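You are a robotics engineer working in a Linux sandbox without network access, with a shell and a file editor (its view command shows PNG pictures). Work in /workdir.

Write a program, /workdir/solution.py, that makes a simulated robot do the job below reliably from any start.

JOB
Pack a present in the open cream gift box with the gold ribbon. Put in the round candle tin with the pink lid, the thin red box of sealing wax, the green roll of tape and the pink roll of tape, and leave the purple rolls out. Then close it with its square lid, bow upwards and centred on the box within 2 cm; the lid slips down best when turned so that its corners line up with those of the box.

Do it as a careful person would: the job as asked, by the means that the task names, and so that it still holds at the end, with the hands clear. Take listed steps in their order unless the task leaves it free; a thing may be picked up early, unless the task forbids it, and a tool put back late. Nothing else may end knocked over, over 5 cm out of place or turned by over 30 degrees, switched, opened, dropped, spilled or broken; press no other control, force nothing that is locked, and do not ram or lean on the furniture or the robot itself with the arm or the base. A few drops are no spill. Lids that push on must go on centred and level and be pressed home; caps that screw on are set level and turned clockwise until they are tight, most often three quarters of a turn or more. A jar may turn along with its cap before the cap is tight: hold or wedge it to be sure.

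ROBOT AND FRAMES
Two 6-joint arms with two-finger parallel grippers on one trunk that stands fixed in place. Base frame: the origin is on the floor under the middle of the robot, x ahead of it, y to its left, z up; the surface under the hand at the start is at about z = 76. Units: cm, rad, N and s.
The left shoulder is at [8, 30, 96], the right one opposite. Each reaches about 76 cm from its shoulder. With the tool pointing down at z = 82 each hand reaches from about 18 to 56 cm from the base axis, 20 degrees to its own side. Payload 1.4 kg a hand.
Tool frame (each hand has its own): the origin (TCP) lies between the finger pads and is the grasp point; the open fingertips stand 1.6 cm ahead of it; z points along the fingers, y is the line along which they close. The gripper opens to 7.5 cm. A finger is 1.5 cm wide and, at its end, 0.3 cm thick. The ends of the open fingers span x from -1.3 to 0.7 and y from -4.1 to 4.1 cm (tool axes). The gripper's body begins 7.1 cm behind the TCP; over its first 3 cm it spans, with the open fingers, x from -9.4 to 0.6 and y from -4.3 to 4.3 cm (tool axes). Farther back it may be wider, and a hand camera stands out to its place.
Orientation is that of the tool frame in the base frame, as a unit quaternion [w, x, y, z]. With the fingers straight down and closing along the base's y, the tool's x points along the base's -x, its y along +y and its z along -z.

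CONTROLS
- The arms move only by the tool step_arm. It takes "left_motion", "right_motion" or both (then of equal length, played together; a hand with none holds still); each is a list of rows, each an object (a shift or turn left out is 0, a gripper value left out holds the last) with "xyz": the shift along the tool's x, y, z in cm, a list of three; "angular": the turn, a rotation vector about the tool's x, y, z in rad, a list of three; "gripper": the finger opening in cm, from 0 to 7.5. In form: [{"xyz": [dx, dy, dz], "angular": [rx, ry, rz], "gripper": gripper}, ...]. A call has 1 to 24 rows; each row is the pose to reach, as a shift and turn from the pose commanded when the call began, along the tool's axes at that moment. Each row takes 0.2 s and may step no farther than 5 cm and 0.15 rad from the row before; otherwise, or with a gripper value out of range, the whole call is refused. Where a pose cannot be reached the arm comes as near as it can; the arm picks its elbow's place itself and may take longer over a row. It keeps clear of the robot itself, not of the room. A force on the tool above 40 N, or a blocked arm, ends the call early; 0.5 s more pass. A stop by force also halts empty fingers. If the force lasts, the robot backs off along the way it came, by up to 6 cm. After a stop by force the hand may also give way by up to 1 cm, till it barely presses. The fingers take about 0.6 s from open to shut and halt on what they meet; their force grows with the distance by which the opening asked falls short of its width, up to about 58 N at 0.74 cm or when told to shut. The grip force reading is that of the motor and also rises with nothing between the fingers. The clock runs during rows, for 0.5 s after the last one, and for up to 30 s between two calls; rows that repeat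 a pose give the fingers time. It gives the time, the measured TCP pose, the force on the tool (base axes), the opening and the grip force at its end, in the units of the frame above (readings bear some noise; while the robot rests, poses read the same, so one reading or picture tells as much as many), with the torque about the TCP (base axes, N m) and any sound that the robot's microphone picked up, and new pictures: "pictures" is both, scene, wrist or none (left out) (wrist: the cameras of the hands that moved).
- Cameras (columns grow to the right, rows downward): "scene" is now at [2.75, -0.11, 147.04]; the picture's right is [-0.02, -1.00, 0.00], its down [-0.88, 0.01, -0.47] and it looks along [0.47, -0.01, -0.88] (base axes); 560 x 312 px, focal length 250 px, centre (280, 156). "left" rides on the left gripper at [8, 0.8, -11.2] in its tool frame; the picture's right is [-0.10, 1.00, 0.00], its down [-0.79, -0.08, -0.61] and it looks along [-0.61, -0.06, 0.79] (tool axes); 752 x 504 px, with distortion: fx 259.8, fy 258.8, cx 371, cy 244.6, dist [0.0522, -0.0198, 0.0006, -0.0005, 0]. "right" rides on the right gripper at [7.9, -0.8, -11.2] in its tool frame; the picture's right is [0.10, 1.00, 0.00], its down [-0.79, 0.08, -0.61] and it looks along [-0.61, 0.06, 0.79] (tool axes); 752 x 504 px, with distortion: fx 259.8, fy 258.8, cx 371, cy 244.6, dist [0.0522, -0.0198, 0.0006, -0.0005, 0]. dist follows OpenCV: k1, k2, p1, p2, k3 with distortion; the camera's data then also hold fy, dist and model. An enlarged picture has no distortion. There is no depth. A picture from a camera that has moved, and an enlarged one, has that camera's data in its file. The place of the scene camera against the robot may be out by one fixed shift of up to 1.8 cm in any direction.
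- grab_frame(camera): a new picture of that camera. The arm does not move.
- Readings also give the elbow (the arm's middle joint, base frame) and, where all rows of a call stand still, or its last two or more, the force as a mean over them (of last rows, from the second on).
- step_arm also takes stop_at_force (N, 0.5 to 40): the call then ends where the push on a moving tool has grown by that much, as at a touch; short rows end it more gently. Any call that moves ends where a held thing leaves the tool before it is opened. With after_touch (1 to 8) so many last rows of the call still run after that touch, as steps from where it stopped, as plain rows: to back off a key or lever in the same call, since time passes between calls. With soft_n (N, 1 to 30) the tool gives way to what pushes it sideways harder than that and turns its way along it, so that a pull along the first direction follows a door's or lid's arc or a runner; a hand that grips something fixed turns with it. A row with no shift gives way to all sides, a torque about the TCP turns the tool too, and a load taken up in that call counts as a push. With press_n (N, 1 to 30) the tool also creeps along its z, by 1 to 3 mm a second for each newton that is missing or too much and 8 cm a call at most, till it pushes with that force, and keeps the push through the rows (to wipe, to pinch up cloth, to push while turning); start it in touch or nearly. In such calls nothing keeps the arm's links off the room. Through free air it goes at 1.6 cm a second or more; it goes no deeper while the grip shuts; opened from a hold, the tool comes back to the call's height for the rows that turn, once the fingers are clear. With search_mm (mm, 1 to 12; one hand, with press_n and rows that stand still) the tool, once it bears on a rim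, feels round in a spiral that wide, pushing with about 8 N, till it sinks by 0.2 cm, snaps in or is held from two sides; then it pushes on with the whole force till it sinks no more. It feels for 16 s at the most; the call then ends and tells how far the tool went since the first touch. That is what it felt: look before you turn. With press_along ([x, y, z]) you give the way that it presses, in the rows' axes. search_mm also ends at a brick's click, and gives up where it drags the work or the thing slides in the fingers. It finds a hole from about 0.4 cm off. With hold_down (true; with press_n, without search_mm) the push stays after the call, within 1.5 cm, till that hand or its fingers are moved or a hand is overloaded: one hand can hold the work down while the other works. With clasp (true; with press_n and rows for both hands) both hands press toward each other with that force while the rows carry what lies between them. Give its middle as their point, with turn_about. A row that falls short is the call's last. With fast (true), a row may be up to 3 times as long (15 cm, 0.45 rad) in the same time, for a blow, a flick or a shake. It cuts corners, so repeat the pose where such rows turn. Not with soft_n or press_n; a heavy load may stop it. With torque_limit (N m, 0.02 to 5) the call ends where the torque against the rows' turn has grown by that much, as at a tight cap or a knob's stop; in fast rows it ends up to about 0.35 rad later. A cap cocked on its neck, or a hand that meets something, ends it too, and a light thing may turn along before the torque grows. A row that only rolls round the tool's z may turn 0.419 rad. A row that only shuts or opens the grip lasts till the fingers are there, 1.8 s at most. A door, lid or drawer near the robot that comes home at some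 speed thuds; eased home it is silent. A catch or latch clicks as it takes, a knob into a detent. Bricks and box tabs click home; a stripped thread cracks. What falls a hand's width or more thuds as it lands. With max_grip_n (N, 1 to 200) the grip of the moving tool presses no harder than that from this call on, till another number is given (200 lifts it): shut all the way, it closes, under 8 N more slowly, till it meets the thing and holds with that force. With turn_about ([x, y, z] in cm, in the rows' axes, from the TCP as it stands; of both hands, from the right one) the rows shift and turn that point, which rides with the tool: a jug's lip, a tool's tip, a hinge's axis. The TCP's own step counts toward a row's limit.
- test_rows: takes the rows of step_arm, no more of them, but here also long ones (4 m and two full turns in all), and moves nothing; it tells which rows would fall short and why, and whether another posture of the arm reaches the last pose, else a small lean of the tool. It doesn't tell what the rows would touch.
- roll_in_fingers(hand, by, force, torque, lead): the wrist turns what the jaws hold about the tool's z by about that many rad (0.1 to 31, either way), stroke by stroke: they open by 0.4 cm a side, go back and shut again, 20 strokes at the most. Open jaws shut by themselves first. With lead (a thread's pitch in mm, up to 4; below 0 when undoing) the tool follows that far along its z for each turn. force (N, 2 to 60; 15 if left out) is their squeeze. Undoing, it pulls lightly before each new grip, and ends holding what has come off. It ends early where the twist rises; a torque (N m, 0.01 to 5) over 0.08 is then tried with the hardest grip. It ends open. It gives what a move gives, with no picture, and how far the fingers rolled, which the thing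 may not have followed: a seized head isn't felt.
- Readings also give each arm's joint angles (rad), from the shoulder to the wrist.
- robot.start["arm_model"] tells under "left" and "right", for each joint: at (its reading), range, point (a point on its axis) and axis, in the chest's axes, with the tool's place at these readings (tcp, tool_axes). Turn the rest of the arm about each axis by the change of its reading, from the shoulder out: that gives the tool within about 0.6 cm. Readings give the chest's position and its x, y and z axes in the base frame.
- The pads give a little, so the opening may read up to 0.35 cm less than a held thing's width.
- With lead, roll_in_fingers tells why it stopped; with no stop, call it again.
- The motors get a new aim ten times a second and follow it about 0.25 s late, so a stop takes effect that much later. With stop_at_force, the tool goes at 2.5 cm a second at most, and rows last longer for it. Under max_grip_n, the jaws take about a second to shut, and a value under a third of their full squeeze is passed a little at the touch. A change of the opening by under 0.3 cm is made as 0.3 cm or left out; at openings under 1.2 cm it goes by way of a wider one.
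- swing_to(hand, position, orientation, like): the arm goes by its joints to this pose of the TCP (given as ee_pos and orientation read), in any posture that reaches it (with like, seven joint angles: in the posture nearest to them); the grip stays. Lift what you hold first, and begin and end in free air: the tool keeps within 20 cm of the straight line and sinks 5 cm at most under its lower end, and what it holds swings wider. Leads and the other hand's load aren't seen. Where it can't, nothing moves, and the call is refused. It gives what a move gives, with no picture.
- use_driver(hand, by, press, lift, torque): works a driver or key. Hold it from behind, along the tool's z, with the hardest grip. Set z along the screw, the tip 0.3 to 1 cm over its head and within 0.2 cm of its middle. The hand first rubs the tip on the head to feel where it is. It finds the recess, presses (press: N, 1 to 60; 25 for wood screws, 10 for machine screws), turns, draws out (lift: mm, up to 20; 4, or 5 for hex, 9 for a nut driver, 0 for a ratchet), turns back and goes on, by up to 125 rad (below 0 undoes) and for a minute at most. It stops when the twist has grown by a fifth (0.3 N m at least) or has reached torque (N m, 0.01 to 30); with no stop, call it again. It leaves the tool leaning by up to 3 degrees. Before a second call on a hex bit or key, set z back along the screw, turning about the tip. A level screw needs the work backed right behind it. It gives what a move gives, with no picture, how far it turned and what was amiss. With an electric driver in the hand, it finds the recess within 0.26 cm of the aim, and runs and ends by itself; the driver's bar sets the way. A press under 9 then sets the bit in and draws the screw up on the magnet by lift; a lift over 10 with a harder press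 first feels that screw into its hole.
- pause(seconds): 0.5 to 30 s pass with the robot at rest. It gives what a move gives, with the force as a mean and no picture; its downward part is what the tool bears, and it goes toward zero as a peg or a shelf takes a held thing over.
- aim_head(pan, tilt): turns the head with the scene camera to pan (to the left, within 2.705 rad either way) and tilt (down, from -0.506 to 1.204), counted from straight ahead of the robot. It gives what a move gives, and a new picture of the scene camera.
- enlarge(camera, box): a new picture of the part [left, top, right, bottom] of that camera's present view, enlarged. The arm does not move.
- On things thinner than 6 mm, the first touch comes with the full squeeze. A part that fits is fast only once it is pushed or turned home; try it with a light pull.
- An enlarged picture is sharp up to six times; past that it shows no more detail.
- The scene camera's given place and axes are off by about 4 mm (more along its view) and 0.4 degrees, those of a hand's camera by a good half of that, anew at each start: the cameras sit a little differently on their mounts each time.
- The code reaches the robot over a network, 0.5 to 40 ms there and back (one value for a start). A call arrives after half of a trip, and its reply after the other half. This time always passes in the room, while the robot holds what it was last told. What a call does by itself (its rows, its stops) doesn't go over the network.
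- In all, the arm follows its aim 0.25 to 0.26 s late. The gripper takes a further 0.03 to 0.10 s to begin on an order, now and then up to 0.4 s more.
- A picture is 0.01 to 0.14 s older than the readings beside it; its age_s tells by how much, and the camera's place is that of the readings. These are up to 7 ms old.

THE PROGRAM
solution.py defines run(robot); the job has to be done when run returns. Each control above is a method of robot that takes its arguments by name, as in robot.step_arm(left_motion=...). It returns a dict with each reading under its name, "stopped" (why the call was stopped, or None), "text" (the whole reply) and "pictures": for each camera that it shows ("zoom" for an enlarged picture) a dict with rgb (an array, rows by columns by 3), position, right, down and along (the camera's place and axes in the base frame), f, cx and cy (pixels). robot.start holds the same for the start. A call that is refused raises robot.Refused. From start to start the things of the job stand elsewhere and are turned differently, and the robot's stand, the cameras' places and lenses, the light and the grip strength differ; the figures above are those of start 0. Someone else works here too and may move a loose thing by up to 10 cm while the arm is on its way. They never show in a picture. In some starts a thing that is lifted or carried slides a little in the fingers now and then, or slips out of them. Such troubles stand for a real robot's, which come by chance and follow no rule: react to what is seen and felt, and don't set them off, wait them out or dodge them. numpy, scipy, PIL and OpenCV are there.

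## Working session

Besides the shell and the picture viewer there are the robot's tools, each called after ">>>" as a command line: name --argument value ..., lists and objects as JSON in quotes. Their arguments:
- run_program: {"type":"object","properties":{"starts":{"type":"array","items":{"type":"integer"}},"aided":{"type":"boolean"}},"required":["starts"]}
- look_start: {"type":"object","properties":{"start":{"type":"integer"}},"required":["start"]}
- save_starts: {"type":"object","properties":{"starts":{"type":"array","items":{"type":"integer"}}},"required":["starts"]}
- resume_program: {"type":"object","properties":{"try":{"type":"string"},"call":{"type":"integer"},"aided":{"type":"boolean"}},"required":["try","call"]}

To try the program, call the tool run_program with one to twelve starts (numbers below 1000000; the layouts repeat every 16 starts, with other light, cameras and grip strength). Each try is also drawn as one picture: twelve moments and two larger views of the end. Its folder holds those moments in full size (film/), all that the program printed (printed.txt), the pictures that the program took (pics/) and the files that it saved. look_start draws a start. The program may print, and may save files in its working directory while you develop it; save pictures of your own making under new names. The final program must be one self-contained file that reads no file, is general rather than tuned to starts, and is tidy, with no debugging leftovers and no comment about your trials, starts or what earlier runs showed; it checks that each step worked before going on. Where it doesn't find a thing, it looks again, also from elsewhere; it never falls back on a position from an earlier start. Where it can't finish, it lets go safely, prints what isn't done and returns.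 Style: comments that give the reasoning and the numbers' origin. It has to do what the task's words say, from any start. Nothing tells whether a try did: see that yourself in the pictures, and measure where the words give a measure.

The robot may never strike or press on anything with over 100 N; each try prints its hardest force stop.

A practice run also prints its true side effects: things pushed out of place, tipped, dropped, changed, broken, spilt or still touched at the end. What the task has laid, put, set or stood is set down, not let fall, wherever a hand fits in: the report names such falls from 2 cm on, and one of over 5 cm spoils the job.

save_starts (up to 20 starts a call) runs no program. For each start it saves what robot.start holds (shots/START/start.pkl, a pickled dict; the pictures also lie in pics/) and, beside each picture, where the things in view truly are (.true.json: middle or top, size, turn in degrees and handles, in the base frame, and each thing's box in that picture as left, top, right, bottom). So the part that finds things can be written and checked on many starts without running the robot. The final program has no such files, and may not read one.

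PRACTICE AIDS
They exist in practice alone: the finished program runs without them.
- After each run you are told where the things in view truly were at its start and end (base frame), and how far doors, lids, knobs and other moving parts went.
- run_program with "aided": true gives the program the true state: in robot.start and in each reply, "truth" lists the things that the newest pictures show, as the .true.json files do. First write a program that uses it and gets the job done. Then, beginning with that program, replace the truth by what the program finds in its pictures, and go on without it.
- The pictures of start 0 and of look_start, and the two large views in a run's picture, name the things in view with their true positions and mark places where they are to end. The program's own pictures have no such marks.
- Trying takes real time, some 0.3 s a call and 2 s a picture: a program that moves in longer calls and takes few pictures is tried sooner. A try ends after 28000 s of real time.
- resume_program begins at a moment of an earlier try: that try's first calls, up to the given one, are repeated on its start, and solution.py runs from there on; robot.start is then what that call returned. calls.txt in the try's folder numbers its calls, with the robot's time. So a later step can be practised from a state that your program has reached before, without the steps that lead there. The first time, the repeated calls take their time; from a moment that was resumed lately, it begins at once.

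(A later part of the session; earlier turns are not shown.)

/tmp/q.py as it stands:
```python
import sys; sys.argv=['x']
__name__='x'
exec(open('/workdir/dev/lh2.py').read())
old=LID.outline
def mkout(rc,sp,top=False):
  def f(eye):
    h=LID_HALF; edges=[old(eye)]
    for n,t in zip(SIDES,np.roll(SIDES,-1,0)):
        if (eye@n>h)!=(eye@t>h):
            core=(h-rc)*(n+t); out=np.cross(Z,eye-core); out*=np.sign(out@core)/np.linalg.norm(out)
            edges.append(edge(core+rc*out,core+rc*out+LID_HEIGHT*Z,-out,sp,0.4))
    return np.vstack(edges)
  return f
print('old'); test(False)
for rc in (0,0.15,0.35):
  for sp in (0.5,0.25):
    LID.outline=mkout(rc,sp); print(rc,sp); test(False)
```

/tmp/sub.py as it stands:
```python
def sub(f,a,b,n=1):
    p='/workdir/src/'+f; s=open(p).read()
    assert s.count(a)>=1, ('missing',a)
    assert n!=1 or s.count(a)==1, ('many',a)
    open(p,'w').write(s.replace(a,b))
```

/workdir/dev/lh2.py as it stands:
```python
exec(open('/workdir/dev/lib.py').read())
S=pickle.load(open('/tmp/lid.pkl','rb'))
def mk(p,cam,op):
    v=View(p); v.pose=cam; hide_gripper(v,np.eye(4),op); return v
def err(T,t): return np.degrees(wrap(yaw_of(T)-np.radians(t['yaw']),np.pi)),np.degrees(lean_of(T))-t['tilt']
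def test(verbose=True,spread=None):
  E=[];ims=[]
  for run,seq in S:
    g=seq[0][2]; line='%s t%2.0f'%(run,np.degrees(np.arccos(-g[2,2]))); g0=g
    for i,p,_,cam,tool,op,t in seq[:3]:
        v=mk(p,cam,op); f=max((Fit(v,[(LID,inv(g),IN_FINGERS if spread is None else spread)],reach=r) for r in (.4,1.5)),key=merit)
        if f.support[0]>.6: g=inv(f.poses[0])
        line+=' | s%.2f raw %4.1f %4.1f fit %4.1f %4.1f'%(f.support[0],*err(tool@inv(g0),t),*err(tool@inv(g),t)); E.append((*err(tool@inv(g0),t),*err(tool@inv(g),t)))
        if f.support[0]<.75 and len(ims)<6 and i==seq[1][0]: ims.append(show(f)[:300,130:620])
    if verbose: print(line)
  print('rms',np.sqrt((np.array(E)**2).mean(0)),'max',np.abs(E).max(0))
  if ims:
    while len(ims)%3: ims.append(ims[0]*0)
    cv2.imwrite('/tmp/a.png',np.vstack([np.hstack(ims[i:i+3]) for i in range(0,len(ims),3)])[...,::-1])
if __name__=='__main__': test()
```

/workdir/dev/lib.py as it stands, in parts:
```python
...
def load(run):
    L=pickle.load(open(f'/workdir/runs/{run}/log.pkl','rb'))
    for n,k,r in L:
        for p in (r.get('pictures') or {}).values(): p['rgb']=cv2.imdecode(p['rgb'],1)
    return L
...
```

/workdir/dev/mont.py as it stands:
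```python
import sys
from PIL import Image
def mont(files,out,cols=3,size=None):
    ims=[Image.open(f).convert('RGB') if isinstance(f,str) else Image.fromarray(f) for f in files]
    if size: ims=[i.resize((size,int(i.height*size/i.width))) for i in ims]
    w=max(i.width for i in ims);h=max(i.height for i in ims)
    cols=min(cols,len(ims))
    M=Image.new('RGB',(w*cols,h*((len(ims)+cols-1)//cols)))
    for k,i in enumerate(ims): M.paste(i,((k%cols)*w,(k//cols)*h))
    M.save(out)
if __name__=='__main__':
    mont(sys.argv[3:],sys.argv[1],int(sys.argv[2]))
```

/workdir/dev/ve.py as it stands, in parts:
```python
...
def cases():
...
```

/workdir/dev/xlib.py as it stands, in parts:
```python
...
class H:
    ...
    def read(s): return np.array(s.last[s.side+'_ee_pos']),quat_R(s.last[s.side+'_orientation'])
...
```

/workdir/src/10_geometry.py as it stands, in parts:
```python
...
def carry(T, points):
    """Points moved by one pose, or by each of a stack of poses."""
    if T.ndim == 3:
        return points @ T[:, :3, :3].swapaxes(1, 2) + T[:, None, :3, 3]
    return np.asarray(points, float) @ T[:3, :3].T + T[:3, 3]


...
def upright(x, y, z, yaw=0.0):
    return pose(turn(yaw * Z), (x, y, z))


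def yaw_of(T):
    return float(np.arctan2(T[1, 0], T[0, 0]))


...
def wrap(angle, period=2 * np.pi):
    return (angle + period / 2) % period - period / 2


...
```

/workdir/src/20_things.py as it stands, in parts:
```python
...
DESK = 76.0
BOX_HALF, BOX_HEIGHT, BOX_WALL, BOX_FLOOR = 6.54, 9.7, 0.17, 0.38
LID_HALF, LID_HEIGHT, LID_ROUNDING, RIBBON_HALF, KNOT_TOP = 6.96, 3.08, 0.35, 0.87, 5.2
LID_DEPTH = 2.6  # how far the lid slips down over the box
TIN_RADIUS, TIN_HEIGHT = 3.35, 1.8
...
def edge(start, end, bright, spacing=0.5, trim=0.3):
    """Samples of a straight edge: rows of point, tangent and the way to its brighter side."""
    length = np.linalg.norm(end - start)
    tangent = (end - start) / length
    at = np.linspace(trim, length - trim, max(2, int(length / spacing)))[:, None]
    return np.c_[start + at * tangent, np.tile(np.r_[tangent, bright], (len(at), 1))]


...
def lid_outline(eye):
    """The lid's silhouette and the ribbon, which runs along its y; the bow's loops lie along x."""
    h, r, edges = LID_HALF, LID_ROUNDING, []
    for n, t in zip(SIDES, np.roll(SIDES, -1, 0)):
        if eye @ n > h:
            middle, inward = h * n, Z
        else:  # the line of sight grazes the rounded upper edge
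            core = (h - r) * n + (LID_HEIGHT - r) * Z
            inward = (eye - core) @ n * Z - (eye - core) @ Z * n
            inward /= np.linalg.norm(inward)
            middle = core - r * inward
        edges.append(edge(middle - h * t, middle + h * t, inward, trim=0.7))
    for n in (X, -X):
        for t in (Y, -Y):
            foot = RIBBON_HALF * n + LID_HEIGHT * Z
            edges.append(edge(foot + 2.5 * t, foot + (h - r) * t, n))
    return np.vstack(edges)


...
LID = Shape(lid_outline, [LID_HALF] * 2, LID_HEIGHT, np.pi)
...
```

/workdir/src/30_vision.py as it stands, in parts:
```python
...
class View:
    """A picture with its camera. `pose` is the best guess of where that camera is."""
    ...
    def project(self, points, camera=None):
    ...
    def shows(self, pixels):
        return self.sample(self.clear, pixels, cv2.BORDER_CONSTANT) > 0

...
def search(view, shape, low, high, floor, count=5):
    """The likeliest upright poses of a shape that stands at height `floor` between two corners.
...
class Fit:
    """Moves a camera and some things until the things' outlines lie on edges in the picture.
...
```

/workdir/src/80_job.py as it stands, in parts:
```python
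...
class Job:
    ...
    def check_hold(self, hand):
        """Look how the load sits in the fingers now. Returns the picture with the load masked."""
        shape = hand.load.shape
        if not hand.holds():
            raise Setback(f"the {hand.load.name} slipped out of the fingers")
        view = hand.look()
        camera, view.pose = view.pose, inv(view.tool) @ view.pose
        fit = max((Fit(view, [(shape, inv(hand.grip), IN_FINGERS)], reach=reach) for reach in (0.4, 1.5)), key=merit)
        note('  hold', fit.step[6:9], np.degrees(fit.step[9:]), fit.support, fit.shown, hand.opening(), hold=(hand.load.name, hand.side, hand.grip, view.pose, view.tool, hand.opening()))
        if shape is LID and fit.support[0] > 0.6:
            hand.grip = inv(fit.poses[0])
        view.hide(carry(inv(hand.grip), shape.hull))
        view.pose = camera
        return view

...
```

View /tmp/a.png

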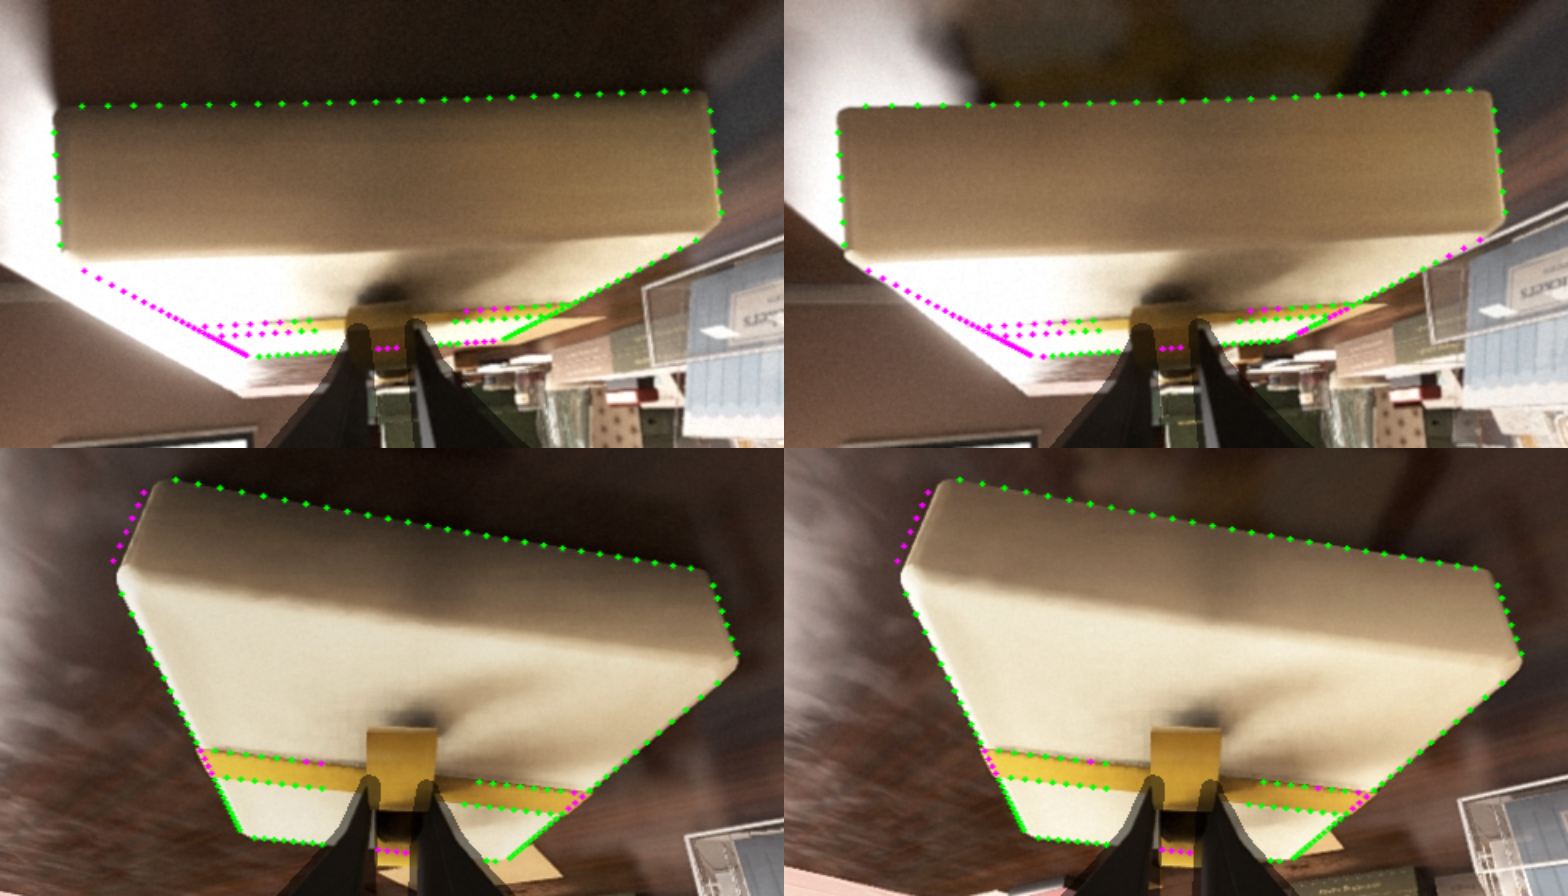

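```bash
cd /workdir && sed -i 's/if f.support\[0\]>.6: g=inv/if f.support[0]>THR: g=inv/; s/^def mk(/THR=.5\ndef mk(/' dev/lh2.py && cat > /tmp/q2.py <<'E'
exec(open('/tmp/q.py').read().split("print('old')")[0])
for rc in (0.3,0.35,0.45,0.6):
  for sp in (0.5,0.35):
    LID.outline=mkout(rc,sp); print(rc,sp); test(False)
LID.outline=mkout(.35,.5); test(True)
E
python3 /tmp/q2.py
```

```text
0.3 0.5
rms [4.07 0.64 0.48 0.51] max [8.05 3.34 1.11 1.65]
0.3 0.35
rms [4.07 0.64 0.52 0.59] max [8.05 3.34 1.19 1.71]
0.35 0.5
rms [4.07 0.64 0.43 0.49] max [8.05 3.34 0.98 1.81]
0.35 0.35
rms [4.07 0.64 0.45 0.5 ] max [8.05 3.34 0.96 1.87]
0.45 0.5
rms [4.07 0.64 0.38 0.4 ] max [8.05 3.34 0.91 1.13]
0.45 0.35
rms [4.07 0.64 0.38 0.41] max [8.05 3.34 0.91 1.14]
0.6 0.5
rms [4.07 0.64 0.39 0.48] max [8.05 3.34 0.9  1.35]
0.6 0.35
rms [4.07 0.64 0.39 0.49] max [8.05 3.34 0.91 1.37]
/020_start10 t30 | s0.86 raw  1.4  0.5 fit -0.3  0.1 | s0.85 raw  3.3  0.5 fit  0.0  0.2 | s0.76 raw  3.0  0.6 fit -0.3  0.2
/020_start12 t20 | s0.83 raw  2.0  0.7 fit  0.2  0.5 | s0.82 raw  3.1  0.7 fit  0.0  0.2 | s0.79 raw  1.6 -0.7 fit -0.8 -0.2
/020_start13 t30 | s0.83 raw  1.0  0.3 fit  0.1  0.4 | s0.77 raw  1.9 -0.1 fit -0.0 -0.3 | s0.81 raw  5.2 -0.1 fit  0.5 -0.3
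/020_start14 t50 | s0.85 raw  5.7  0.5 fit -0.0  0.1 | s0.85 raw  5.7  0.2 fit -0.1 -0.4 | s0.87 raw  6.2 -0.5 fit  0.2 -0.0
/020_start15 t40 | s0.88 raw  1.4  0.3 fit  0.4  0.3 | s0.89 raw  3.4  0.3 fit  0.2  0.2 | s0.89 raw  4.1  0.5 fit  1.0 -0.1
/020_start17 t40 | s0.60 raw  2.2  0.3 fit  0.5  0.4 | s0.61 raw  2.3 -0.7 fit  0.5 -0.5 | s0.84 raw  2.8 -0.0 fit  0.2  0.8
/020_start19 t30 | s0.68 raw -0.0  0.2 fit -0.3  1.8 | s0.67 raw  0.1  0.4 fit  0.8  0.4 | s0.83 raw  0.5  0.2 fit  0.9  0.3
/020_start20 t30 | s0.60 raw  1.6  0.4 fit  0.6  0.5 | s0.62 raw  3.7 -1.1 fit  0.6 -1.6 | s0.75 raw  4.3  0.2 fit  0.4  0.5
/020_start21 t40 | s0.91 raw  6.3  0.8 fit  0.2  0.3 | s0.86 raw  6.3 -0.2 fit -0.1 -0.6 | s0.77 raw  6.6 -0.1 fit -0.3  0.2
/020_start25 t50 | s0.87 raw  6.0  0.1 fit -0.5  0.3 | s0.86 raw  5.9  0.1 fit -0.6  0.3 | s0.66 raw  6.5  0.2 fit -0.1  0.2
021_start100 t30 | s0.61 raw  0.7  0.4 fit  0.7  0.7 | s0.58 raw  0.7  0.5 fit  0.6  0.8 | s0.77 raw  1.0  0.1 fit  0.7  0.5
021_start101 t40 | s0.89 raw  5.4  0.3 fit  0.2  0.3 | s0.86 raw  6.3  0.4 fit  0.6  0.4 | s0.76 raw  7.8  2.4 fit  0.3  0.4
021_start103 t10 | s0.85 raw  0.5  0.7 fit  0.4  0.6 | s0.84 raw  0.6  0.7 fit  0.4  0.5 | s0.73 raw  0.1  0.9 fit -0.2  0.3
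021_start104 t10 | s0.82 raw  1.5  0.4 fit  0.1  0.1 | s0.82 raw  2.4  0.2 fit  0.7  0.1 | s0.71 raw  0.5 -0.4 fit  0.8  0.0
021_start105 t50 | s0.86 raw  4.4  0.2 fit -0.3  0.4 | s0.87 raw  5.3  0.4 fit  0.2  0.6 | s0.65 raw  4.7 -0.2 fit -0.5 -0.2
021_start106 t30 | s0.88 raw  1.8  0.4 fit  0.2  0.1 | s0.83 raw  1.7 -0.6 fit  0.1 -0.2 | s0.74 raw  1.9  0.2 fit  0.2  0.4
021_start107 t40 | s0.77 raw  5.3  0.1 fit -0.3  0.7 | s0.77 raw  5.3 -0.6 fit -0.4 -0.4 | s0.70 raw  6.0 -0.5 fit  0.5  0.5
021_start108 t20 | s0.84 raw  6.3  0.3 fit  0.8  0.4 | s0.84 raw  6.4  0.4 fit  0.9  0.5 | s0.77 raw  5.2 -0.3 fit -0.1 -0.2
/021_start11 t40 | s0.77 raw  0.1  1.2 fit  0.2  0.7 | s0.76 raw  0.1 -0.3 fit  0.2 -0.6 | s0.72 raw  0.7  0.2 fit  0.3  0.6
/021_start13 t30 | s0.83 raw  4.6  0.2 fit -0.2  0.3 | s0.83 raw  4.5  0.1 fit -0.4  0.5 | s0.87 raw  7.2  0.5 fit -0.1 -0.4
/021_start24 t20 | s0.76 raw  0.3  0.1 fit -0.4  0.2 | s0.77 raw  0.2  0.5 fit -0.4  0.4 | s0.83 raw  0.1 -0.5 fit -0.5 -0.5
022_start102 t50 | s0.65 raw  7.5  0.3 fit  0.1  0.8 | s0.62 raw  7.5 -0.0 fit  0.2 -0.0 | s0.68 raw  8.0  0.1 fit  0.1 -0.2
022_start108 t30 | s0.84 raw  1.8  0.2 fit  0.7  0.4 | s0.83 raw  1.8 -0.3 fit  0.7 -0.1 | s0.82 raw  1.5  0.5 fit  0.5  0.8
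022_start109 t30 | s0.86 raw  2.0  0.3 fit -0.3  0.6 | s0.86 raw  2.0  0.7 fit -0.4  0.1 | s0.89 raw  4.3 -0.5 fit  0.3 -0.5
022_start110 t50 | s0.84 raw  6.7  0.2 fit -0.1  0.2 | s0.84 raw  6.8 -0.4 fit -0.2 -0.6 | s0.90 raw -0.9 -3.3 fit  0.1  0.8
022_start111 t40 | s0.86 raw  3.9  0.3 fit -0.3  0.4 | s0.87 raw  4.9  0.4 fit  0.2  0.4 | s0.90 raw  5.0  0.2 fit  0.3 -0.2
022_start112 t30 | s0.82 raw  4.8  0.4 fit  0.2  0.1 | s0.80 raw  1.8 -1.5 fit -0.1 -0.3 | s0.72 raw  1.7 -1.1 fit -0.4 -0.1
022_start113 t40 | s0.60 raw  2.0  0.6 fit  1.0  0.5 | s0.62 raw  2.0  0.6 fit  0.9  0.2 | s0.86 raw  1.9  0.0 fit -0.0  0.2
022_start114 t40 | s0.82 raw  5.7  0.4 fit -0.2  1.0 | s0.82 raw  5.8  0.4 fit -0.2  0.2 | s0.75 raw  6.7 -0.4 fit  0.2 -0.1
022_start115 t20 | s0.73 raw  1.8  0.5 fit -0.1  0.4 | s0.72 raw  1.8  0.1 fit -0.0  0.0 | s0.72 raw  2.0 -0.6 fit  0.1 -0.1
022_start116 t30 | s0.62 raw  0.5  0.2 fit  0.5  0.7 | s0.61 raw  0.6 -0.6 fit  0.6 -0.6 | s0.75 raw  0.4 -0.1 fit  0.2  0.5
rms [4.07 0.64 0.43 0.49] max [8.05 3.34 0.98 1.81]
```

```bash
cd /workdir && cat > /tmp/e.py <<'E'
exec(open('/tmp/sub.py').read())
sub('20_things.py',"LID_HALF, LID_HEIGHT, LID_ROUNDING, RIBBON_HALF, KNOT_TOP = 6.96, 3.08, 0.35, 0.87, 5.2\n","LID_HALF, LID_HEIGHT, RIBBON_HALF, KNOT_TOP = 6.96, 3.08, 0.87, 5.2\nLID_ROUNDING, LID_CORNER = 0.35, 0.5  # the radii of its upper and of its upright edges\n")
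sub('20_things.py',"""        edges.append(edge(middle - h * t, middle + h * t, inward, trim=0.7))
""","""        edges.append(edge(middle - h * t, middle + h * t, inward, trim=0.7))
        if (eye @ n > h) != (eye @ t > h):
            core = (h - LID_CORNER) * (n + t)
            out = np.cross(Z, eye - core)
            out *= np.sign(out @ core) / np.linalg.norm(out)
            edges.append(edge(core + LID_CORNER * out, core + LID_CORNER * out + LID_HEIGHT * Z, -out, trim=0.4))
""")
sub('80_job.py',"if shape is LID and fit.support[0] > 0.6:","if shape is LID and fit.support[0] > 0.5:")
E
python3 /tmp/e.py; python3 dev/lh2.py | tail -1; head -30 dev/vt.py; echo ----; cat dev/ve.py; echo; echo ---; cat dev/head.py | head -40; cat dev/s.sh
```

```text
rms [4.07 0.64 0.38 0.42] max [8.05 3.34 0.9  1.07]
"""vt.py: wrist picture test set -> /tmp/set.pkl"""
exec(open('/workdir/dev/lib.py').read())
N={'rose tin lid':'candle tin','sealing wax box':'sealing wax','washi tape roll':'tape','box lid':'lid','gift box':'gift box'}
out=[]
for d in sys.argv[1:]:
  for d in sorted(glob.glob('runs/'+d+'*')):
    run=d[5:]; L=load(run); st=L[0][2]; H={s:Hand(Fake(st),s) for s in ('left','right')}
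    sv={l.split()[2]:np.array(l.split('[')[2].split(']')[0].split(),float) for l in open(d+'/notes.txt').readlines()[::-1] if ' survey ' in l}
    tb=[t for t in st['truth'] if t['name']=='gift box'][0]; off=np.r_[sv['gift']-tb['centre'][:2],0]
    i=-1; cal=set(); R=[]
    for j,(n,k,r) in enumerate(L):
        if n=='note':
            if 'calib' in k: s,H[s].errors,H[s].seat=k['calib'][0],*k['calib'][1:]; cal.add(s)
            continue
        i+=1
        if n=='step_arm': last=r
        if n=='grab_frame' and k['camera'] in cal:
            h=H[k['camera']]; h.reply=last; v=h.locate(View(r['pictures'][h.side])); hide_gripper(v,v.tool,h.opening())
            nx=L[j+1][1] if j+1<len(L) and L[j+1][0]=='note' else {}
            held=None
            if 'hold' in nx:
                held=nx['hold'][0]; sh={'c':TIN,'s':WAX,'l':LID}.get(held[0],TAPE); v.hide(carry(v.tool@inv(nx['hold'][2]),sh.hull))
            th=[]
            for t in r['truth']:
                if t['name'] in N:
                    sh=SH[t['name']]; z=t['centre'][2]-{TIN:1.4,WAX:2.3,TAPE:.75,LID:2.6,BOX:4.8}[sh]
                    if t.get('tilt',0)>3 or z>80 or held and held.endswith(N[t['name']][-3:]) and np.linalg.norm(v.tool[:3,3]-t['centre']-off)<5: continue
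                    th.append((N[t['name']],upright(*(t['centre']+off)[:2],76 if z<76.15 else z,np.radians(t['yaw']+90*(sh is not LID)))))
            v.picture=None
            if not (run[:3]=='012' and i>170): out.append((run,i,v.__dict__,th,held))
----
exec(open('/workdir/dev/lib.py').read())
S=pickle.load(open('/tmp/set.pkl','rb'))
SHN={'candle tin':TIN,'sealing wax':WAX,'tape':TAPE,'lid':LID,'gift box':BOX}
def views():
    for run,i,d,th,held in S:
        v=View.__new__(View); v.__dict__=d; yield run,i,v,th,held
def cases():
  for run,i,v,th,held in views():
    box=[T for n,T in th if n=='gift box']
    for n,T in th:
        sh=SHN[n]; ray=v.pose[:3,3]-T[:3,3]-sh.height*Z; dist=np.linalg.norm(ray); el=np.degrees(np.arcsin(ray[2]/dist))
        inbox=T[2,3]>76.1
        if v.shows(v.project(carry(T,sh.hull))).mean()<.55 or dist>32 or el<15 or (inbox and (el<65 or held)): continue
        if box and sh is not BOX and not inbox and BOX.distance(carry(inv(box[0]),np.linspace(v.pose[:3,3],T[:3,3],30))).min()<sh.half[1]/2: continue
        yield run,i,v,n+('*' if inbox else ''),sh,T,el
if __name__=='__main__':
  rnd=np.random.default_rng(0)
  for REVERSED in (0,.35,.5,.7):
    R={}
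    for run,i,v,n,sh,T,el in cases():
        f=Fit(v,[(sh,T,v.on_desk)]); R.setdefault(n,[]).append((f.support[0],np.linalg.norm((f.poses[0]-T)[:2,3]),*[Fit(v,[(sh,shifted(T,[3*np.cos(a),3*np.sin(a),0]),v.on_desk)]).support[0] for a in (1,4)]))
    print(REVERSED)
    for n,r in sorted(R.items()): r=np.array(r); print('  %-13s'%n,len(r),'sup',np.percentile(r[:,0],[0,10,50]),'err',np.percentile(r[:,1],[50,90,100]),'false',np.percentile(r[:,2:],[50,90,100]))

---
import numpy as np, pickle
#!/bin/bash
# s.sh NNN : short notes of all tries of a run
for d in /workdir/runs/$1*; do echo "== $(basename $d)"; /workdir/dev/n.sh $(basename $d) "${2:-SETBACK|STOPPED|BLOCKED|MISSING|NOT SEEN|lid on box|PACK|CLOSE}" | cut -c1-${3:-130}; tail -3 $d/printed.txt | grep -v 'Looking again'; done
```

```bash
cd /workdir && cat dev/v1.py | head -30; cat > /tmp/q.py <<'E'
__name__='x'
exec(open('/workdir/dev/ve.py').read())
new=LID.outline
def old(eye):
    r=new(eye); return r[np.abs(r[:,5])<.5]
for o in (old,new):
    LID.outline=o; R=[]
    for run,i,v,n,sh,T,el in cases():
        if sh is not LID: continue
        f=Fit(v,[(sh,T,v.on_desk)]); R.append((f.support[0],np.linalg.norm((f.poses[0]-T)[:2,3]),abs(np.degrees(wrap(yaw_of(f.poses[0])-yaw_of(T),np.pi)))))
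    print(len(R)); print(np.percentile(R,[0,10,50,90,100],axis=0))
# head pictures of runs 021, 022
for o in (old,new):
  LID.outline=o; R=[]
  for d in sorted(glob.glob('/workdir/runs/02[12]*')):
    L=pickle.load(open(d+'/log.pkl','rb'))
    tl=[t for t in L[0][2]['truth'] if t['name']=='box lid'][0]
    T=upright(*tl['centre'][:2],76,np.radians(tl['yaw']))
    for n,k,r in L[:16]:
        if n=='enlarge':
            p=dict(r['pictures']['zoom']); p['rgb']=cv2.imdecode(p['rgb'],1); v=View(p); v.on_desk=v.on_desk+(0,0,1.2,.005,.005,0)
            if v.shows(v.project(carry(T,LID.hull))).all() and p['f']>700:
                f=max((Fit(v,[(LID,g,v.on_desk)]) for g in search(v,LID,T[:2,3]-3,T[:2,3]+3,DESK,2)),key=merit); R.append((f.support[0],np.linalg.norm((f.poses[0]-T)[:2,3]),abs(np.degrees(wrap(yaw_of(f.poses[0])-yaw_of(T),np.pi))),f.poses[0][2,3]-76))
  print(len(R)); print(np.percentile(R,[0,10,50,90,100],axis=0))
E
python3 /tmp/q.py
```

```text
"""v1.py RUN call thing: fits of a thing in a wrist picture, from the last known pose"""
exec(open('/workdir/dev/lib.py').read())
def wrist(run,call):
    L=load(run); st=L[0][2]; H={s:Hand(Fake(st),s) for s in ('left','right')}; i=-1
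    for n,k,r in L:
        if n=='note':
            if 'calib' in k: s=k['calib'][0]; H[s].errors,H[s].seat=k['calib'][1:]
            continue
        i+=1
        if n=='step_arm': last=r
        if i==call:
            h=H[k['camera']]; h.reply=last; v=h.locate(View(r['pictures'][h.side])); hide_gripper(v,v.tool,h.opening()); return h,v,r
if __name__=='__main__':
    h,v,r=wrist(sys.argv[1],int(sys.argv[2]))
    print([ (t['name'],t['centre'],t['yaw']) for t in r['truth'] if t['name'] in SH], v.tool)
    T=upright(37.72,-19.71,76,np.radians(92.13))
    ims=[]
    for lee in (0,HAND_HEIGHT):
        f=Fit(v,[(LID,T,v.on_desk+lee)],reach=1.2); print(f.poses[0][:3,3],f.support); ims.append(show(f))
    cv2.imwrite('/tmp/a.png',cv2.resize(np.hstack([i[:260,150:600] for i in ims]),None,fx=1.7,fy=1.7)[...,::-1])
33
[[0.57 0.01 0.02]
 [0.63 0.04 0.03]
 [0.72 0.14 0.2 ]
 [0.91 0.34 0.89]
 [0.99 0.51 1.18]]
33
[[0.57 0.01 0.  ]
 [0.64 0.05 0.03]
 [0.72 0.13 0.25]
 [0.91 0.33 0.89]
 [0.99 0.51 1.23]]
23
[[ 0.89  0.59  0.01 -0.52]
 [ 0.97  0.76  0.04 -0.05]
 [ 1.    1.24  0.2   0.64]
 [ 1.    1.78  0.67  0.9 ]
 [ 1.    2.17  0.74  1.08]]
23
[[ 0.91  0.56  0.01 -0.53]
 [ 0.98  0.76  0.02 -0.07]
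 [ 1.    1.27  0.18  0.6 ]
 [ 1.    1.76  0.68  0.87]
 [ 1.    2.15  0.77  1.05]]
```

```bash
cd /workdir && cat > /tmp/q.py <<'E'
exec(open('/workdir/dev/lib.py').read())
for d in sorted(glob.glob('/workdir/runs/02[012]*')):
    L=pickle.load(open(d+'/log.pkl','rb')); i=-1; out=[]
    for n,k,r in L:
        if n!='note':
            i+=1
            if 'left_finger_force' in r: last=r
        elif 'hold' in k:
            out.append((i,k['hold'][0][:3],last[k['hold'][1]+'_finger_force'],last[k['hold'][1]+'_opening']))
    f=np.array([o[2] for o in out])
    print(d[-12:],np.percentile(f,[0,10,50,100]),[o for o in out if o[2]<12])
E
python3 /tmp/q.py; grep -l "left the tool" runs/02*/notes.txt
```

```text
/020_start10 [15.8  16.08 16.6  17.1 ] []
/020_start11 [15.7  15.7  16.05 16.7 ] []
/020_start12 [17.1  17.68 19.15 20.6 ] []
/020_start13 [17.4  18.91 19.85 20.8 ] []
/020_start14 [15.9  17.86 18.95 21.6 ] []
/020_start15 [15.9 16.1 17.  18. ] []
/020_start17 [15.6  15.88 16.9  18.9 ] []
/020_start19 [15.4 15.5 15.8 16.6] []
/020_start20 [16.   16.37 16.85 17.6 ] []
/020_start21 [18.   18.19 18.75 19.9 ] []
runs/022_start111/notes.txt
runs/022_start115/notes.txtTraceback (most recent call last):
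  File "/tmp/q.py", line 11, in <module>
    print(d[-12:],np.percentile(f,[0,10,50,100]),[o for o in out if o[2]<12])
                  ~~~~~~~~~~~~~^^^^^^^^^^^^^^^^^
    return _quantile_unchecked(
        a, q, axis, out, overwrite_input, method, keepdims, weights)
    return _ureduce(a,
                    func=_quantile_ureduce_func,
    ...<5 lines>...
                    overwrite_input=overwrite_input,
                    method=method)
    r = func(a, **kwargs)
    result = _quantile(arr,
                       quantiles=q,
    ...<2 lines>...
                       out=out,
                       weights=wgt)
    slices_having_nans = np.isnan(arr[-1, ...])
                                  ~~~^^^^^^^^^
IndexError: index -1 is out of bounds for axis 0 with size 0
```

```bash
cd /workdir && sed -i 's/    print(d\[-12:\],np.percentile/    if len(f): print(d[-12:],np.percentile/; s/02\[012\]/02[12]/' /tmp/q.py && python3 /tmp/q.py; grep -B6 -A14 "left the tool" runs/022_start111/notes.txt | grep -v '~' | cut -c1-170 | head -40; cat runs/022_start111/printed.txt
```

```text
021_start100 [15.9  16.39 16.75 17.7 ] []
021_start101 [16.2  17.56 19.15 21.1 ] []
021_start102 [15.8  15.83 16.   16.1 ] []
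021_start103 [15.8 15.9 16.1 16.7] []
021_start104 [15.8  15.98 16.4  16.8 ] []
021_start105 [15.8  16.26 18.9  21.  ] []
021_start106 [15.7 16.1 16.4 16.7] []
021_start107 [15.5  15.79 16.25 16.8 ] []
021_start108 [16.6  16.89 18.9  20.1 ] []
/021_start11 [15.5  16.14 16.65 17.7 ] []
/021_start13 [16.2  16.38 18.6  20.3 ] []
/021_start24 [15.6  15.89 16.2  16.6 ] []
022_start102 [16.   16.21 16.55 17.4 ] []
022_start108 [16.8  17.26 19.   21.1 ] []
022_start109 [16.4  17.67 18.35 19.8 ] []
022_start110 [17.4  18.06 19.45 21.2 ] []
022_start111 [ 0.   15.73 17.15 19.1 ] [(50, 'can', 0.0, 6.66)]
022_start112 [15.6  15.87 16.8  17.5 ] []
022_start113 [15.6  16.45 17.1  17.7 ] []
022_start114 [ 0.2  15.68 16.15 16.7 ] [(142, 'pin', 0.2, 4.25)]
022_start115 [15.2 15.4 15.7 16.5] []
022_start116 [15.8  16.08 16.9  18.9 ] []
[41]   settle 1 [-0.02 -0.02 -0.  ] [-0.12  0.27  0.12]
[46]   settle 4 [ 0.14 -0.02  0.07] [ 0.04 -0.21 -0.07]
[47] shut candle tin 6.58 17.4
[48]   hold [-0.05  0.01 -0.04] [-0.15 -0.54  0.09] [1.] [0.69] 6.58
[50]   hold [0.59 0.   0.94] [-1.09 -0.55  0.62] [0.97] [0.83] 6.66
[50] plan -0.03 [ 2.35 -2.42  1.23] [-0.15  0.18 10.09]
[51] STOPPED stopped in row 1 (left hand): the held thing left the tool; the commanded pose is now the measured one []
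[51] SETBACK stopped in row 1 (left hand): the held thing left the tool; the commanded pose is now the measured one
Looking again: stopped in row 1 (left hand): the held thing left the tool
Done: the four presents are in the box and its lid is on.
```

```bash
cd /workdir && awk -F'[][]' '$2>=132 && $2<=175' runs/022_start114/notes.txt | grep -v '~' | cut -c1-170 | head -40; cat runs/022_start114/printed.txt; python3 dev/tr.py 022_start114 left 134 152 'washi tape roll' | cut -c1-220; cat dev/tr.py
```

```text
[133]   spot pink tape [25.09 -2.17 76.11] [-0.14  0.01  0.11] 0.14 [0.83] [1.]
[134]   settle 0 [ 0.   -0.05  0.02] [-0.25  0.01  0.09]
[135]   spot pink tape [25.08 -2.2  76.11] [-0.02 -0.03 -0.  ] 0.04 [0.96] [1.]
[135]   settle 0 [ 0.02 -0.01  0.03] [-0.24  0.    0.09]
[138]   settle 2 [-0.12 -0.06 -0.06] [-0.13  0.36 -0.2 ]
[139] shut pink tape 4.19 16.
[140]   hold [ 0.02  0.01 -0.11] [-0.11  0.25  0.04] [0.95] [0.75] 4.19
[142]   hold [ 0.03  0.01 -0.11] [-0.1   0.34  0.04] [0.92] [0.75] 4.25
[142] plan 0.08 [-2.03 -0.83  3.72] [0.06 0.08 6.8 ]
[144]   hold [-0.03  0.01 -0.09] [-0.13  0.76  0.05] [0.87] [0.75] 4.14
[144]   spot gift box [47.51  0.15 76.02] [ 0.01  0.21 -0.13] 0.22 [1.] [0.82]
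[145]   settle 0 [ 0.03 -0.05 -0.07] [ 0.2   0.29 -0.38]
[146]   hold [-0.02  0.01 -0.1 ] [-0.07  0.77  0.03] [0.87] [0.75] 4.14
[146]   spot gift box [47.52  0.2  76.07] [0.   0.06 0.05] 0.06 [1.] [0.85]
[146]   settle 0 [ 0.03 -0.09 -0.12] [ 0.15  0.32 -0.43]
[147]   settle 0 [ 0.08 -0.15  0.  ] [ 0.01 -0.06  0.11]
[148]   settle 0 [-0.14 -0.1   0.  ] [-0.39  0.19  0.07]
[150]   settle 1 [ 0.06 -0.13  0.  ] [ 0.04  0.19 -0.34]
[151]   settle 0 [-0.03  0.01  0.07] [-0.24 -0.01  0.08]
[151] release [-2.05 -0.81  3.79] [-0.03  0.01  0.07] 4.14
[158]   spot gift box [47.49 -0.04 76.09] [-0.03 -0.24  0.01] 0.25 [1.] [0.89]
[158] in box pink tape [-1.77 -0.95  3.22] 0.98 [1.] [1.]
[158] PACK lid left 40. 0.03 0.02
[161]   spot gift box [47.22  0.01 75.93] [-0.27  0.04 -0.15] 0.3 [0.99] [0.71]
[163]   spot lid [ 30.69 -21.83  76.44] [-0.35 -0.09  0.32] 0.4 [0.76] [0.75]
[164]   settle 0 [-0.13  0.07 -0.11] [ 0.32 -0.05 -0.2 ]
[165]   spot lid [ 30.53 -22.06  76.34] [-0.16 -0.22 -0.1 ] 0.3 [0.78] [0.84]
[166]   settle 1 [ 0.06  0.   -0.15] [-0.   -0.08  0.1 ]
[171]   settle 4 [-0.09  0.11 -0.2 ] [ 0.35  0.17 -0.09]
[172] shut lid 1.72 16.2
[173]   hold [-0.07 -0.01 -0.11] [ 4.14 -0.73  4.5 ] [0.84] [0.92] 1.72
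[175]   hold [ 0. -0. -0.] [ 0.08 -0.02  0.04] [0.84] [0.92] 1.72
Done: the four presents are in the box and its lid is on.
134 step_ 204.7 7.5 0.1 [39.48, 41.86, 96.64] [('washi ta', [47.9, -1.3, 79.0], -7.0, 0), ('washi ta', [27.0, -2.1, 76.7], 34.0, 0)] []
135 grab_ None None None None [('washi ta', [47.9, -1.3, 79.0], -7.0, 0), ('washi ta', [27.0, -2.1, 76.7], 34.0, 0)] []
136 step_ 206.1 7.5 0.1 [39.48, 41.86, 96.64] [('washi ta', [47.9, -1.3, 79.0], -7.0, 0), ('washi ta', [27.0, -2.1, 76.7], 34.0, 0)] []
137 step_ 206.8 7.5 0.1 [39.48, 41.86, 96.64] [('washi ta', [47.9, -1.3, 79.0], -7.0, 0), ('washi ta', [27.0, -2.1, 76.7], 34.0, 0)] []
138 step_ 207.6 7.5 0.0 [39.48, 41.86, 96.64] [('washi ta', [47.9, -1.3, 79.0], -7.0, 0), ('washi ta', [27.0, -2.1, 76.7], 34.0, 0)] []
139 step_ 211.0 7.5 0.0 [39.48, 41.86, 96.64] [('washi ta', [47.9, -1.3, 79.0], -7.0, 0), ('washi ta', [26.9, -2.0, 76.8], 33.0, 0)] []
140 grab_ None None None None [('washi ta', [47.9, -1.3, 79.0], -7.0, 0), ('washi ta', [26.9, -2.0, 76.8], 33.0, 0)] []
141 step_ 212.4 7.5 0.0 [39.48, 41.86, 96.64] [('washi ta', [47.9, -1.3, 79.0], -7.0, 0), ('washi ta', [26.9, -2.0, 79.5], 33.0, 0)] []
142 grab_ None None None None [('washi ta', [47.9, -1.3, 79.0], -7.0, 0), ('washi ta', [26.9, -2.0, 79.5], 33.0, 0)] []
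143 step_ 216.6 7.5 0.0 [39.47, 41.86, 96.65] [('washi ta', [47.9, -1.3, 79.0], -7.0, 0), ('washi ta', [44.3, -3.0, 89.7], -10.0, 1)] []
144 grab_ None None None None [('washi ta', [47.9, -1.3, 79.0], -7.0, 0), ('washi ta', [44.3, -3.0, 89.7], -10.0, 1)] []
145 step_ 217.9 7.5 0.1 [39.47, 41.86, 96.65] [('washi ta', [47.9, -1.3, 79.0], -7.0, 0), ('washi ta', [48.0, -1.3, 87.1], -10.0, 0)] []
146 grab_ None None None None [('washi ta', [47.9, -1.3, 79.0], -7.0, 0), ('washi ta', [48.0, -1.3, 87.1], -10.0, 0)] []
147 step_ 219.6 7.5 0.1 [39.47, 41.86, 96.65] [('washi ta', [47.9, -1.3, 79.0], -7.0, 0), ('washi ta', [48.0, -1.3, 84.1], -9.0, 1)] []
148 step_ 220.7 7.5 0.1 [39.47, 41.86, 96.65] [('washi ta', [47.9, -1.3, 79.0], -7.0, 0), ('washi ta', [47.9, -1.5, 82.3], -10.0, 1), ('washi ta', [62.0, 15.0, 76.7], -90.0, 0)] []
149 step_ 221.7 7.5 0.1 [39.47, 41.86, 96.65] [('washi ta', [47.9, -1.3, 79.0], -7.0, 0), ('washi ta', [47.8, -1.4, 81.0], -10.0, 0), ('washi ta', [62.0, 15.0, 76.7], -90.0, 0)] []
150 step_ 222.9 7.5 0.0 [39.47, 41.86, 96.65] [('washi ta', [47.9, -1.3, 79.0], -7.0, 0), ('washi ta', [48.0, -1.4, 80.8], -10.0, 1), ('washi ta', [62.0, 15.0, 76.7], -90.0, 0)] []
151 step_ 224.3 7.5 0.1 [39.46, 41.86, 96.65] [('washi ta', [47.9, -1.3, 79.0], -7.0, 1), ('washi ta', [48.0, -1.4, 80.5], -10.0, 1), ('washi ta', [62.0, 15.0, 76.7], -90.0, 0)] []
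152 step_ 226.0 7.5 0.2 [39.46, 41.86, 96.66] [('washi ta', [47.9, -1.3, 79.0], -7.0, 0), ('washi ta', [48.0, -1.4, 80.5], -10.0, 0), ('washi ta', [62.0, 15.0, 76.7], -90.0, 0)] []
"""tr.py RUN side a b name: readings and truth per call"""
exec(open('/workdir/dev/lib.py').read())
L=[e for e in pickle.load(open(f'/workdir/runs/{sys.argv[1]}/log.pkl','rb')) if e[0]!='note']; s=sys.argv[2]
for j in range(int(sys.argv[3]),int(sys.argv[4])+1):
    n,k,r=L[j]
    print(j,n[:5],r.get('time'),r.get(s+'_opening'),r.get(s+'_finger_force'),r.get(s+'_ee_pos'),[(t['name'][:8],t['centre'],t['yaw'],t.get('tilt')) for t in r.get('truth') or [] if any(a in t['name'] for a in sys.argv[5:])],[l for l in r.get('text','').split('\n') if 'sound' in l or 'hear' in l])
```

```bash
cd /workdir && python3 dev/tr.py 022_start114 right 138 146 xx | cut -c1-120;  python3 dev/tr.py 022_start111 left 46 56 'rose tin lid' | cut -c1-220; python3 - <<'E'
exec(open('/workdir/dev/lib.py').read())
L=[e for e in pickle.load(open('/workdir/runs/022_start111/log.pkl','rb')) if e[0]!='note']
print(L[49][2]['text']); print(L[51][2]['text'])
# distribution of finger force on all calls while holding
import collections
for d in sorted(glob.glob('/workdir/runs/02[012]*')):
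    L=pickle.load(open(d+'/log.pkl','rb')); i=-1; held={'left':0,'right':0}; bad=[]
    for n,k,r in L:
        if n=='note': continue
        i+=1
        if n=='step_arm':
            for s in held:
                rows=k.get(s+'_motion')
                if rows and 'gripper' in rows[-1]: held[s]=rows[-1]['gripper']==0
                if held[s] and r[s+'_finger_force']<10: bad.append((i,s,r[s+'_finger_force'],r[s+'_opening']))
    if bad: print(d[-12:],bad)
E
```

```text
138 step_ 207.6 6.62 0.1 [26.29, -2.43, 78.18] [] []
139 step_ 211.0 4.19 16.0 [26.3, -2.3, 78.2] [] []
140 grab_ None None None None [] []
141 step_ 212.4 4.25 0.2 [26.39, -2.36, 81.02] [] []
142 grab_ None None None None [] []
143 step_ 216.6 4.14 16.4 [43.66, -3.37, 91.01] [] []
144 grab_ None None None None [] []
145 step_ 217.9 4.14 16.1 [47.35, -1.64, 88.49] [] []
146 grab_ None None None None [] []
46 step_ 62.7 7.5 0.1 [54.41, 23.04, 78.22] [('rose tin', [55.0, 23.0, 77.4], -90.0, 0)] []
47 step_ 65.1 6.58 17.4 [54.4, 23.04, 78.2] [('rose tin', [55.0, 23.0, 77.4], -90.0, 0)] []
48 grab_ None None None None [('rose tin', [55.0, 23.0, 77.4], -90.0, 0)] []
49 step_ 66.4 6.66 0.0 [54.16, 23.15, 80.69] [('rose tin', [54.7, 23.2, 77.6], -88.0, 2)] []
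50 grab_ None None None None [('rose tin', [54.7, 23.1, 77.7], -88.0, 3)] []
51 step_ 68.0 4.1 0.1 [54.32, 22.99, 81.51] [('rose tin', [54.7, 22.9, 77.4], -88.0, 0)] []
52 pause 69.5 1.79 0.1 [54.32, 23.01, 81.53] [('rose tin', [54.7, 22.9, 77.4], -88.0, 0)] []
53 step_ 71.3 7.47 0.1 [54.17, 23.2, 92.96] [('rose tin', [54.7, 22.9, 77.4], -88.0, 0)] []
54 swing 72.0 7.47 0.1 [54.1, 23.21, 92.76] [('rose tin', [54.7, 22.9, 77.4], -88.0, 0)] []
55 step_ 74.8 7.47 0.1 [37.22, 42.89, 96.16] [('rose tin', [54.7, 22.9, 77.4], -88.0, 0)] []
56 aim_h 75.8 7.47 0.1 [37.22, 42.89, 96.16] [('rose tin', [54.7, 22.9, 77.4], -88.0, 0)] []
time: 66.4
left_ee_pos: [54.16, 23.15, 80.69]
left_orientation: [0.259, 0.026, 0.965, -0.016]
left_contact_force: [-0.1, -0.5, -2.4]
left_ft_torque: [0.01, -0.07, -0.01]
left_opening: 6.66
left_finger_force: 0.0
left_joint angles: [0.143, 0.681, 0.0, 1.663, 0.272, 1.595, 0.08]
left_elbow: [24.39, 27.38, 116.5]
right_ee_pos: [37.37, -41.29, 96.4]
right_orientation: [0.112, 0.158, 0.981, -0.007]
right_contact_force: [2.8, -0.6, 1.2]
right_ft_torque: [0.05, -0.05, 0.0]
right_opening: 7.5
right_finger_force: 0.1
right_joint angles: [-0.356, 0.195, 0.0, 1.66, 1.065, 1.539, -0.035]
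right_elbow: [12.7, -32.49, 121.89]
left joints allow a turn about the tool's z of: [2.094, -1.92]
chest position: [0.01, -0.0, 96.0]
chest axes: [[1.0, 0.0, 0.0], [0.0, 1.0, 0.0], [0.0, 0.0, 1.0]]
head pan, tilt: [-0.052, 1.0]
time: 68.0
left_ee_pos: [54.32, 22.99, 81.51]
left_orientation: [0.264, 0.027, 0.964, -0.018]
left_contact_force: [-3.7, 0.8, 0.7]
left_ft_torque: [-0.04, 0.01, -0.07]
left_opening: 4.1
left_finger_force: 0.1
left_joint angles: [0.145, 0.667, 0.0, 1.656, 0.284, 1.595, 0.082]
left_elbow: [24.1, 27.3, 116.81]
right_ee_pos: [37.38, -41.26, 96.39]
right_orientation: [0.112, 0.158, 0.981, -0.006]
right_contact_force: [-0.6, -0.1, 0.0]
right_ft_torque: [0.0, -0.01, 0.0]
right_opening: 7.5
right_finger_force: 0.0
right_joint angles: [-0.356, 0.195, 0.0, 1.66, 1.065, 1.539, -0.033]
right_elbow: [12.7, -32.49, 121.89]
left joints allow a turn about the tool's z of: [2.094, -1.92]
chest position: [0.01, -0.0, 96.0]
chest axes: [[1.0, 0.0, 0.0], [0.0, 1.0, 0.0], [0.0, 0.0, 1.0]]
head pan, tilt: [-0.052, 1.0]
stopped in row 1 (left hand): the held thing left the tool; the commanded pose is now the measured one
022_start111 [(49, 'left', 0.0, 6.66), (51, 'left', 0.1, 4.1)]
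022_start114 [(141, 'right', 0.2, 4.25)]
022_start115 [(70, 'right', 0.0, 4.52)]
```

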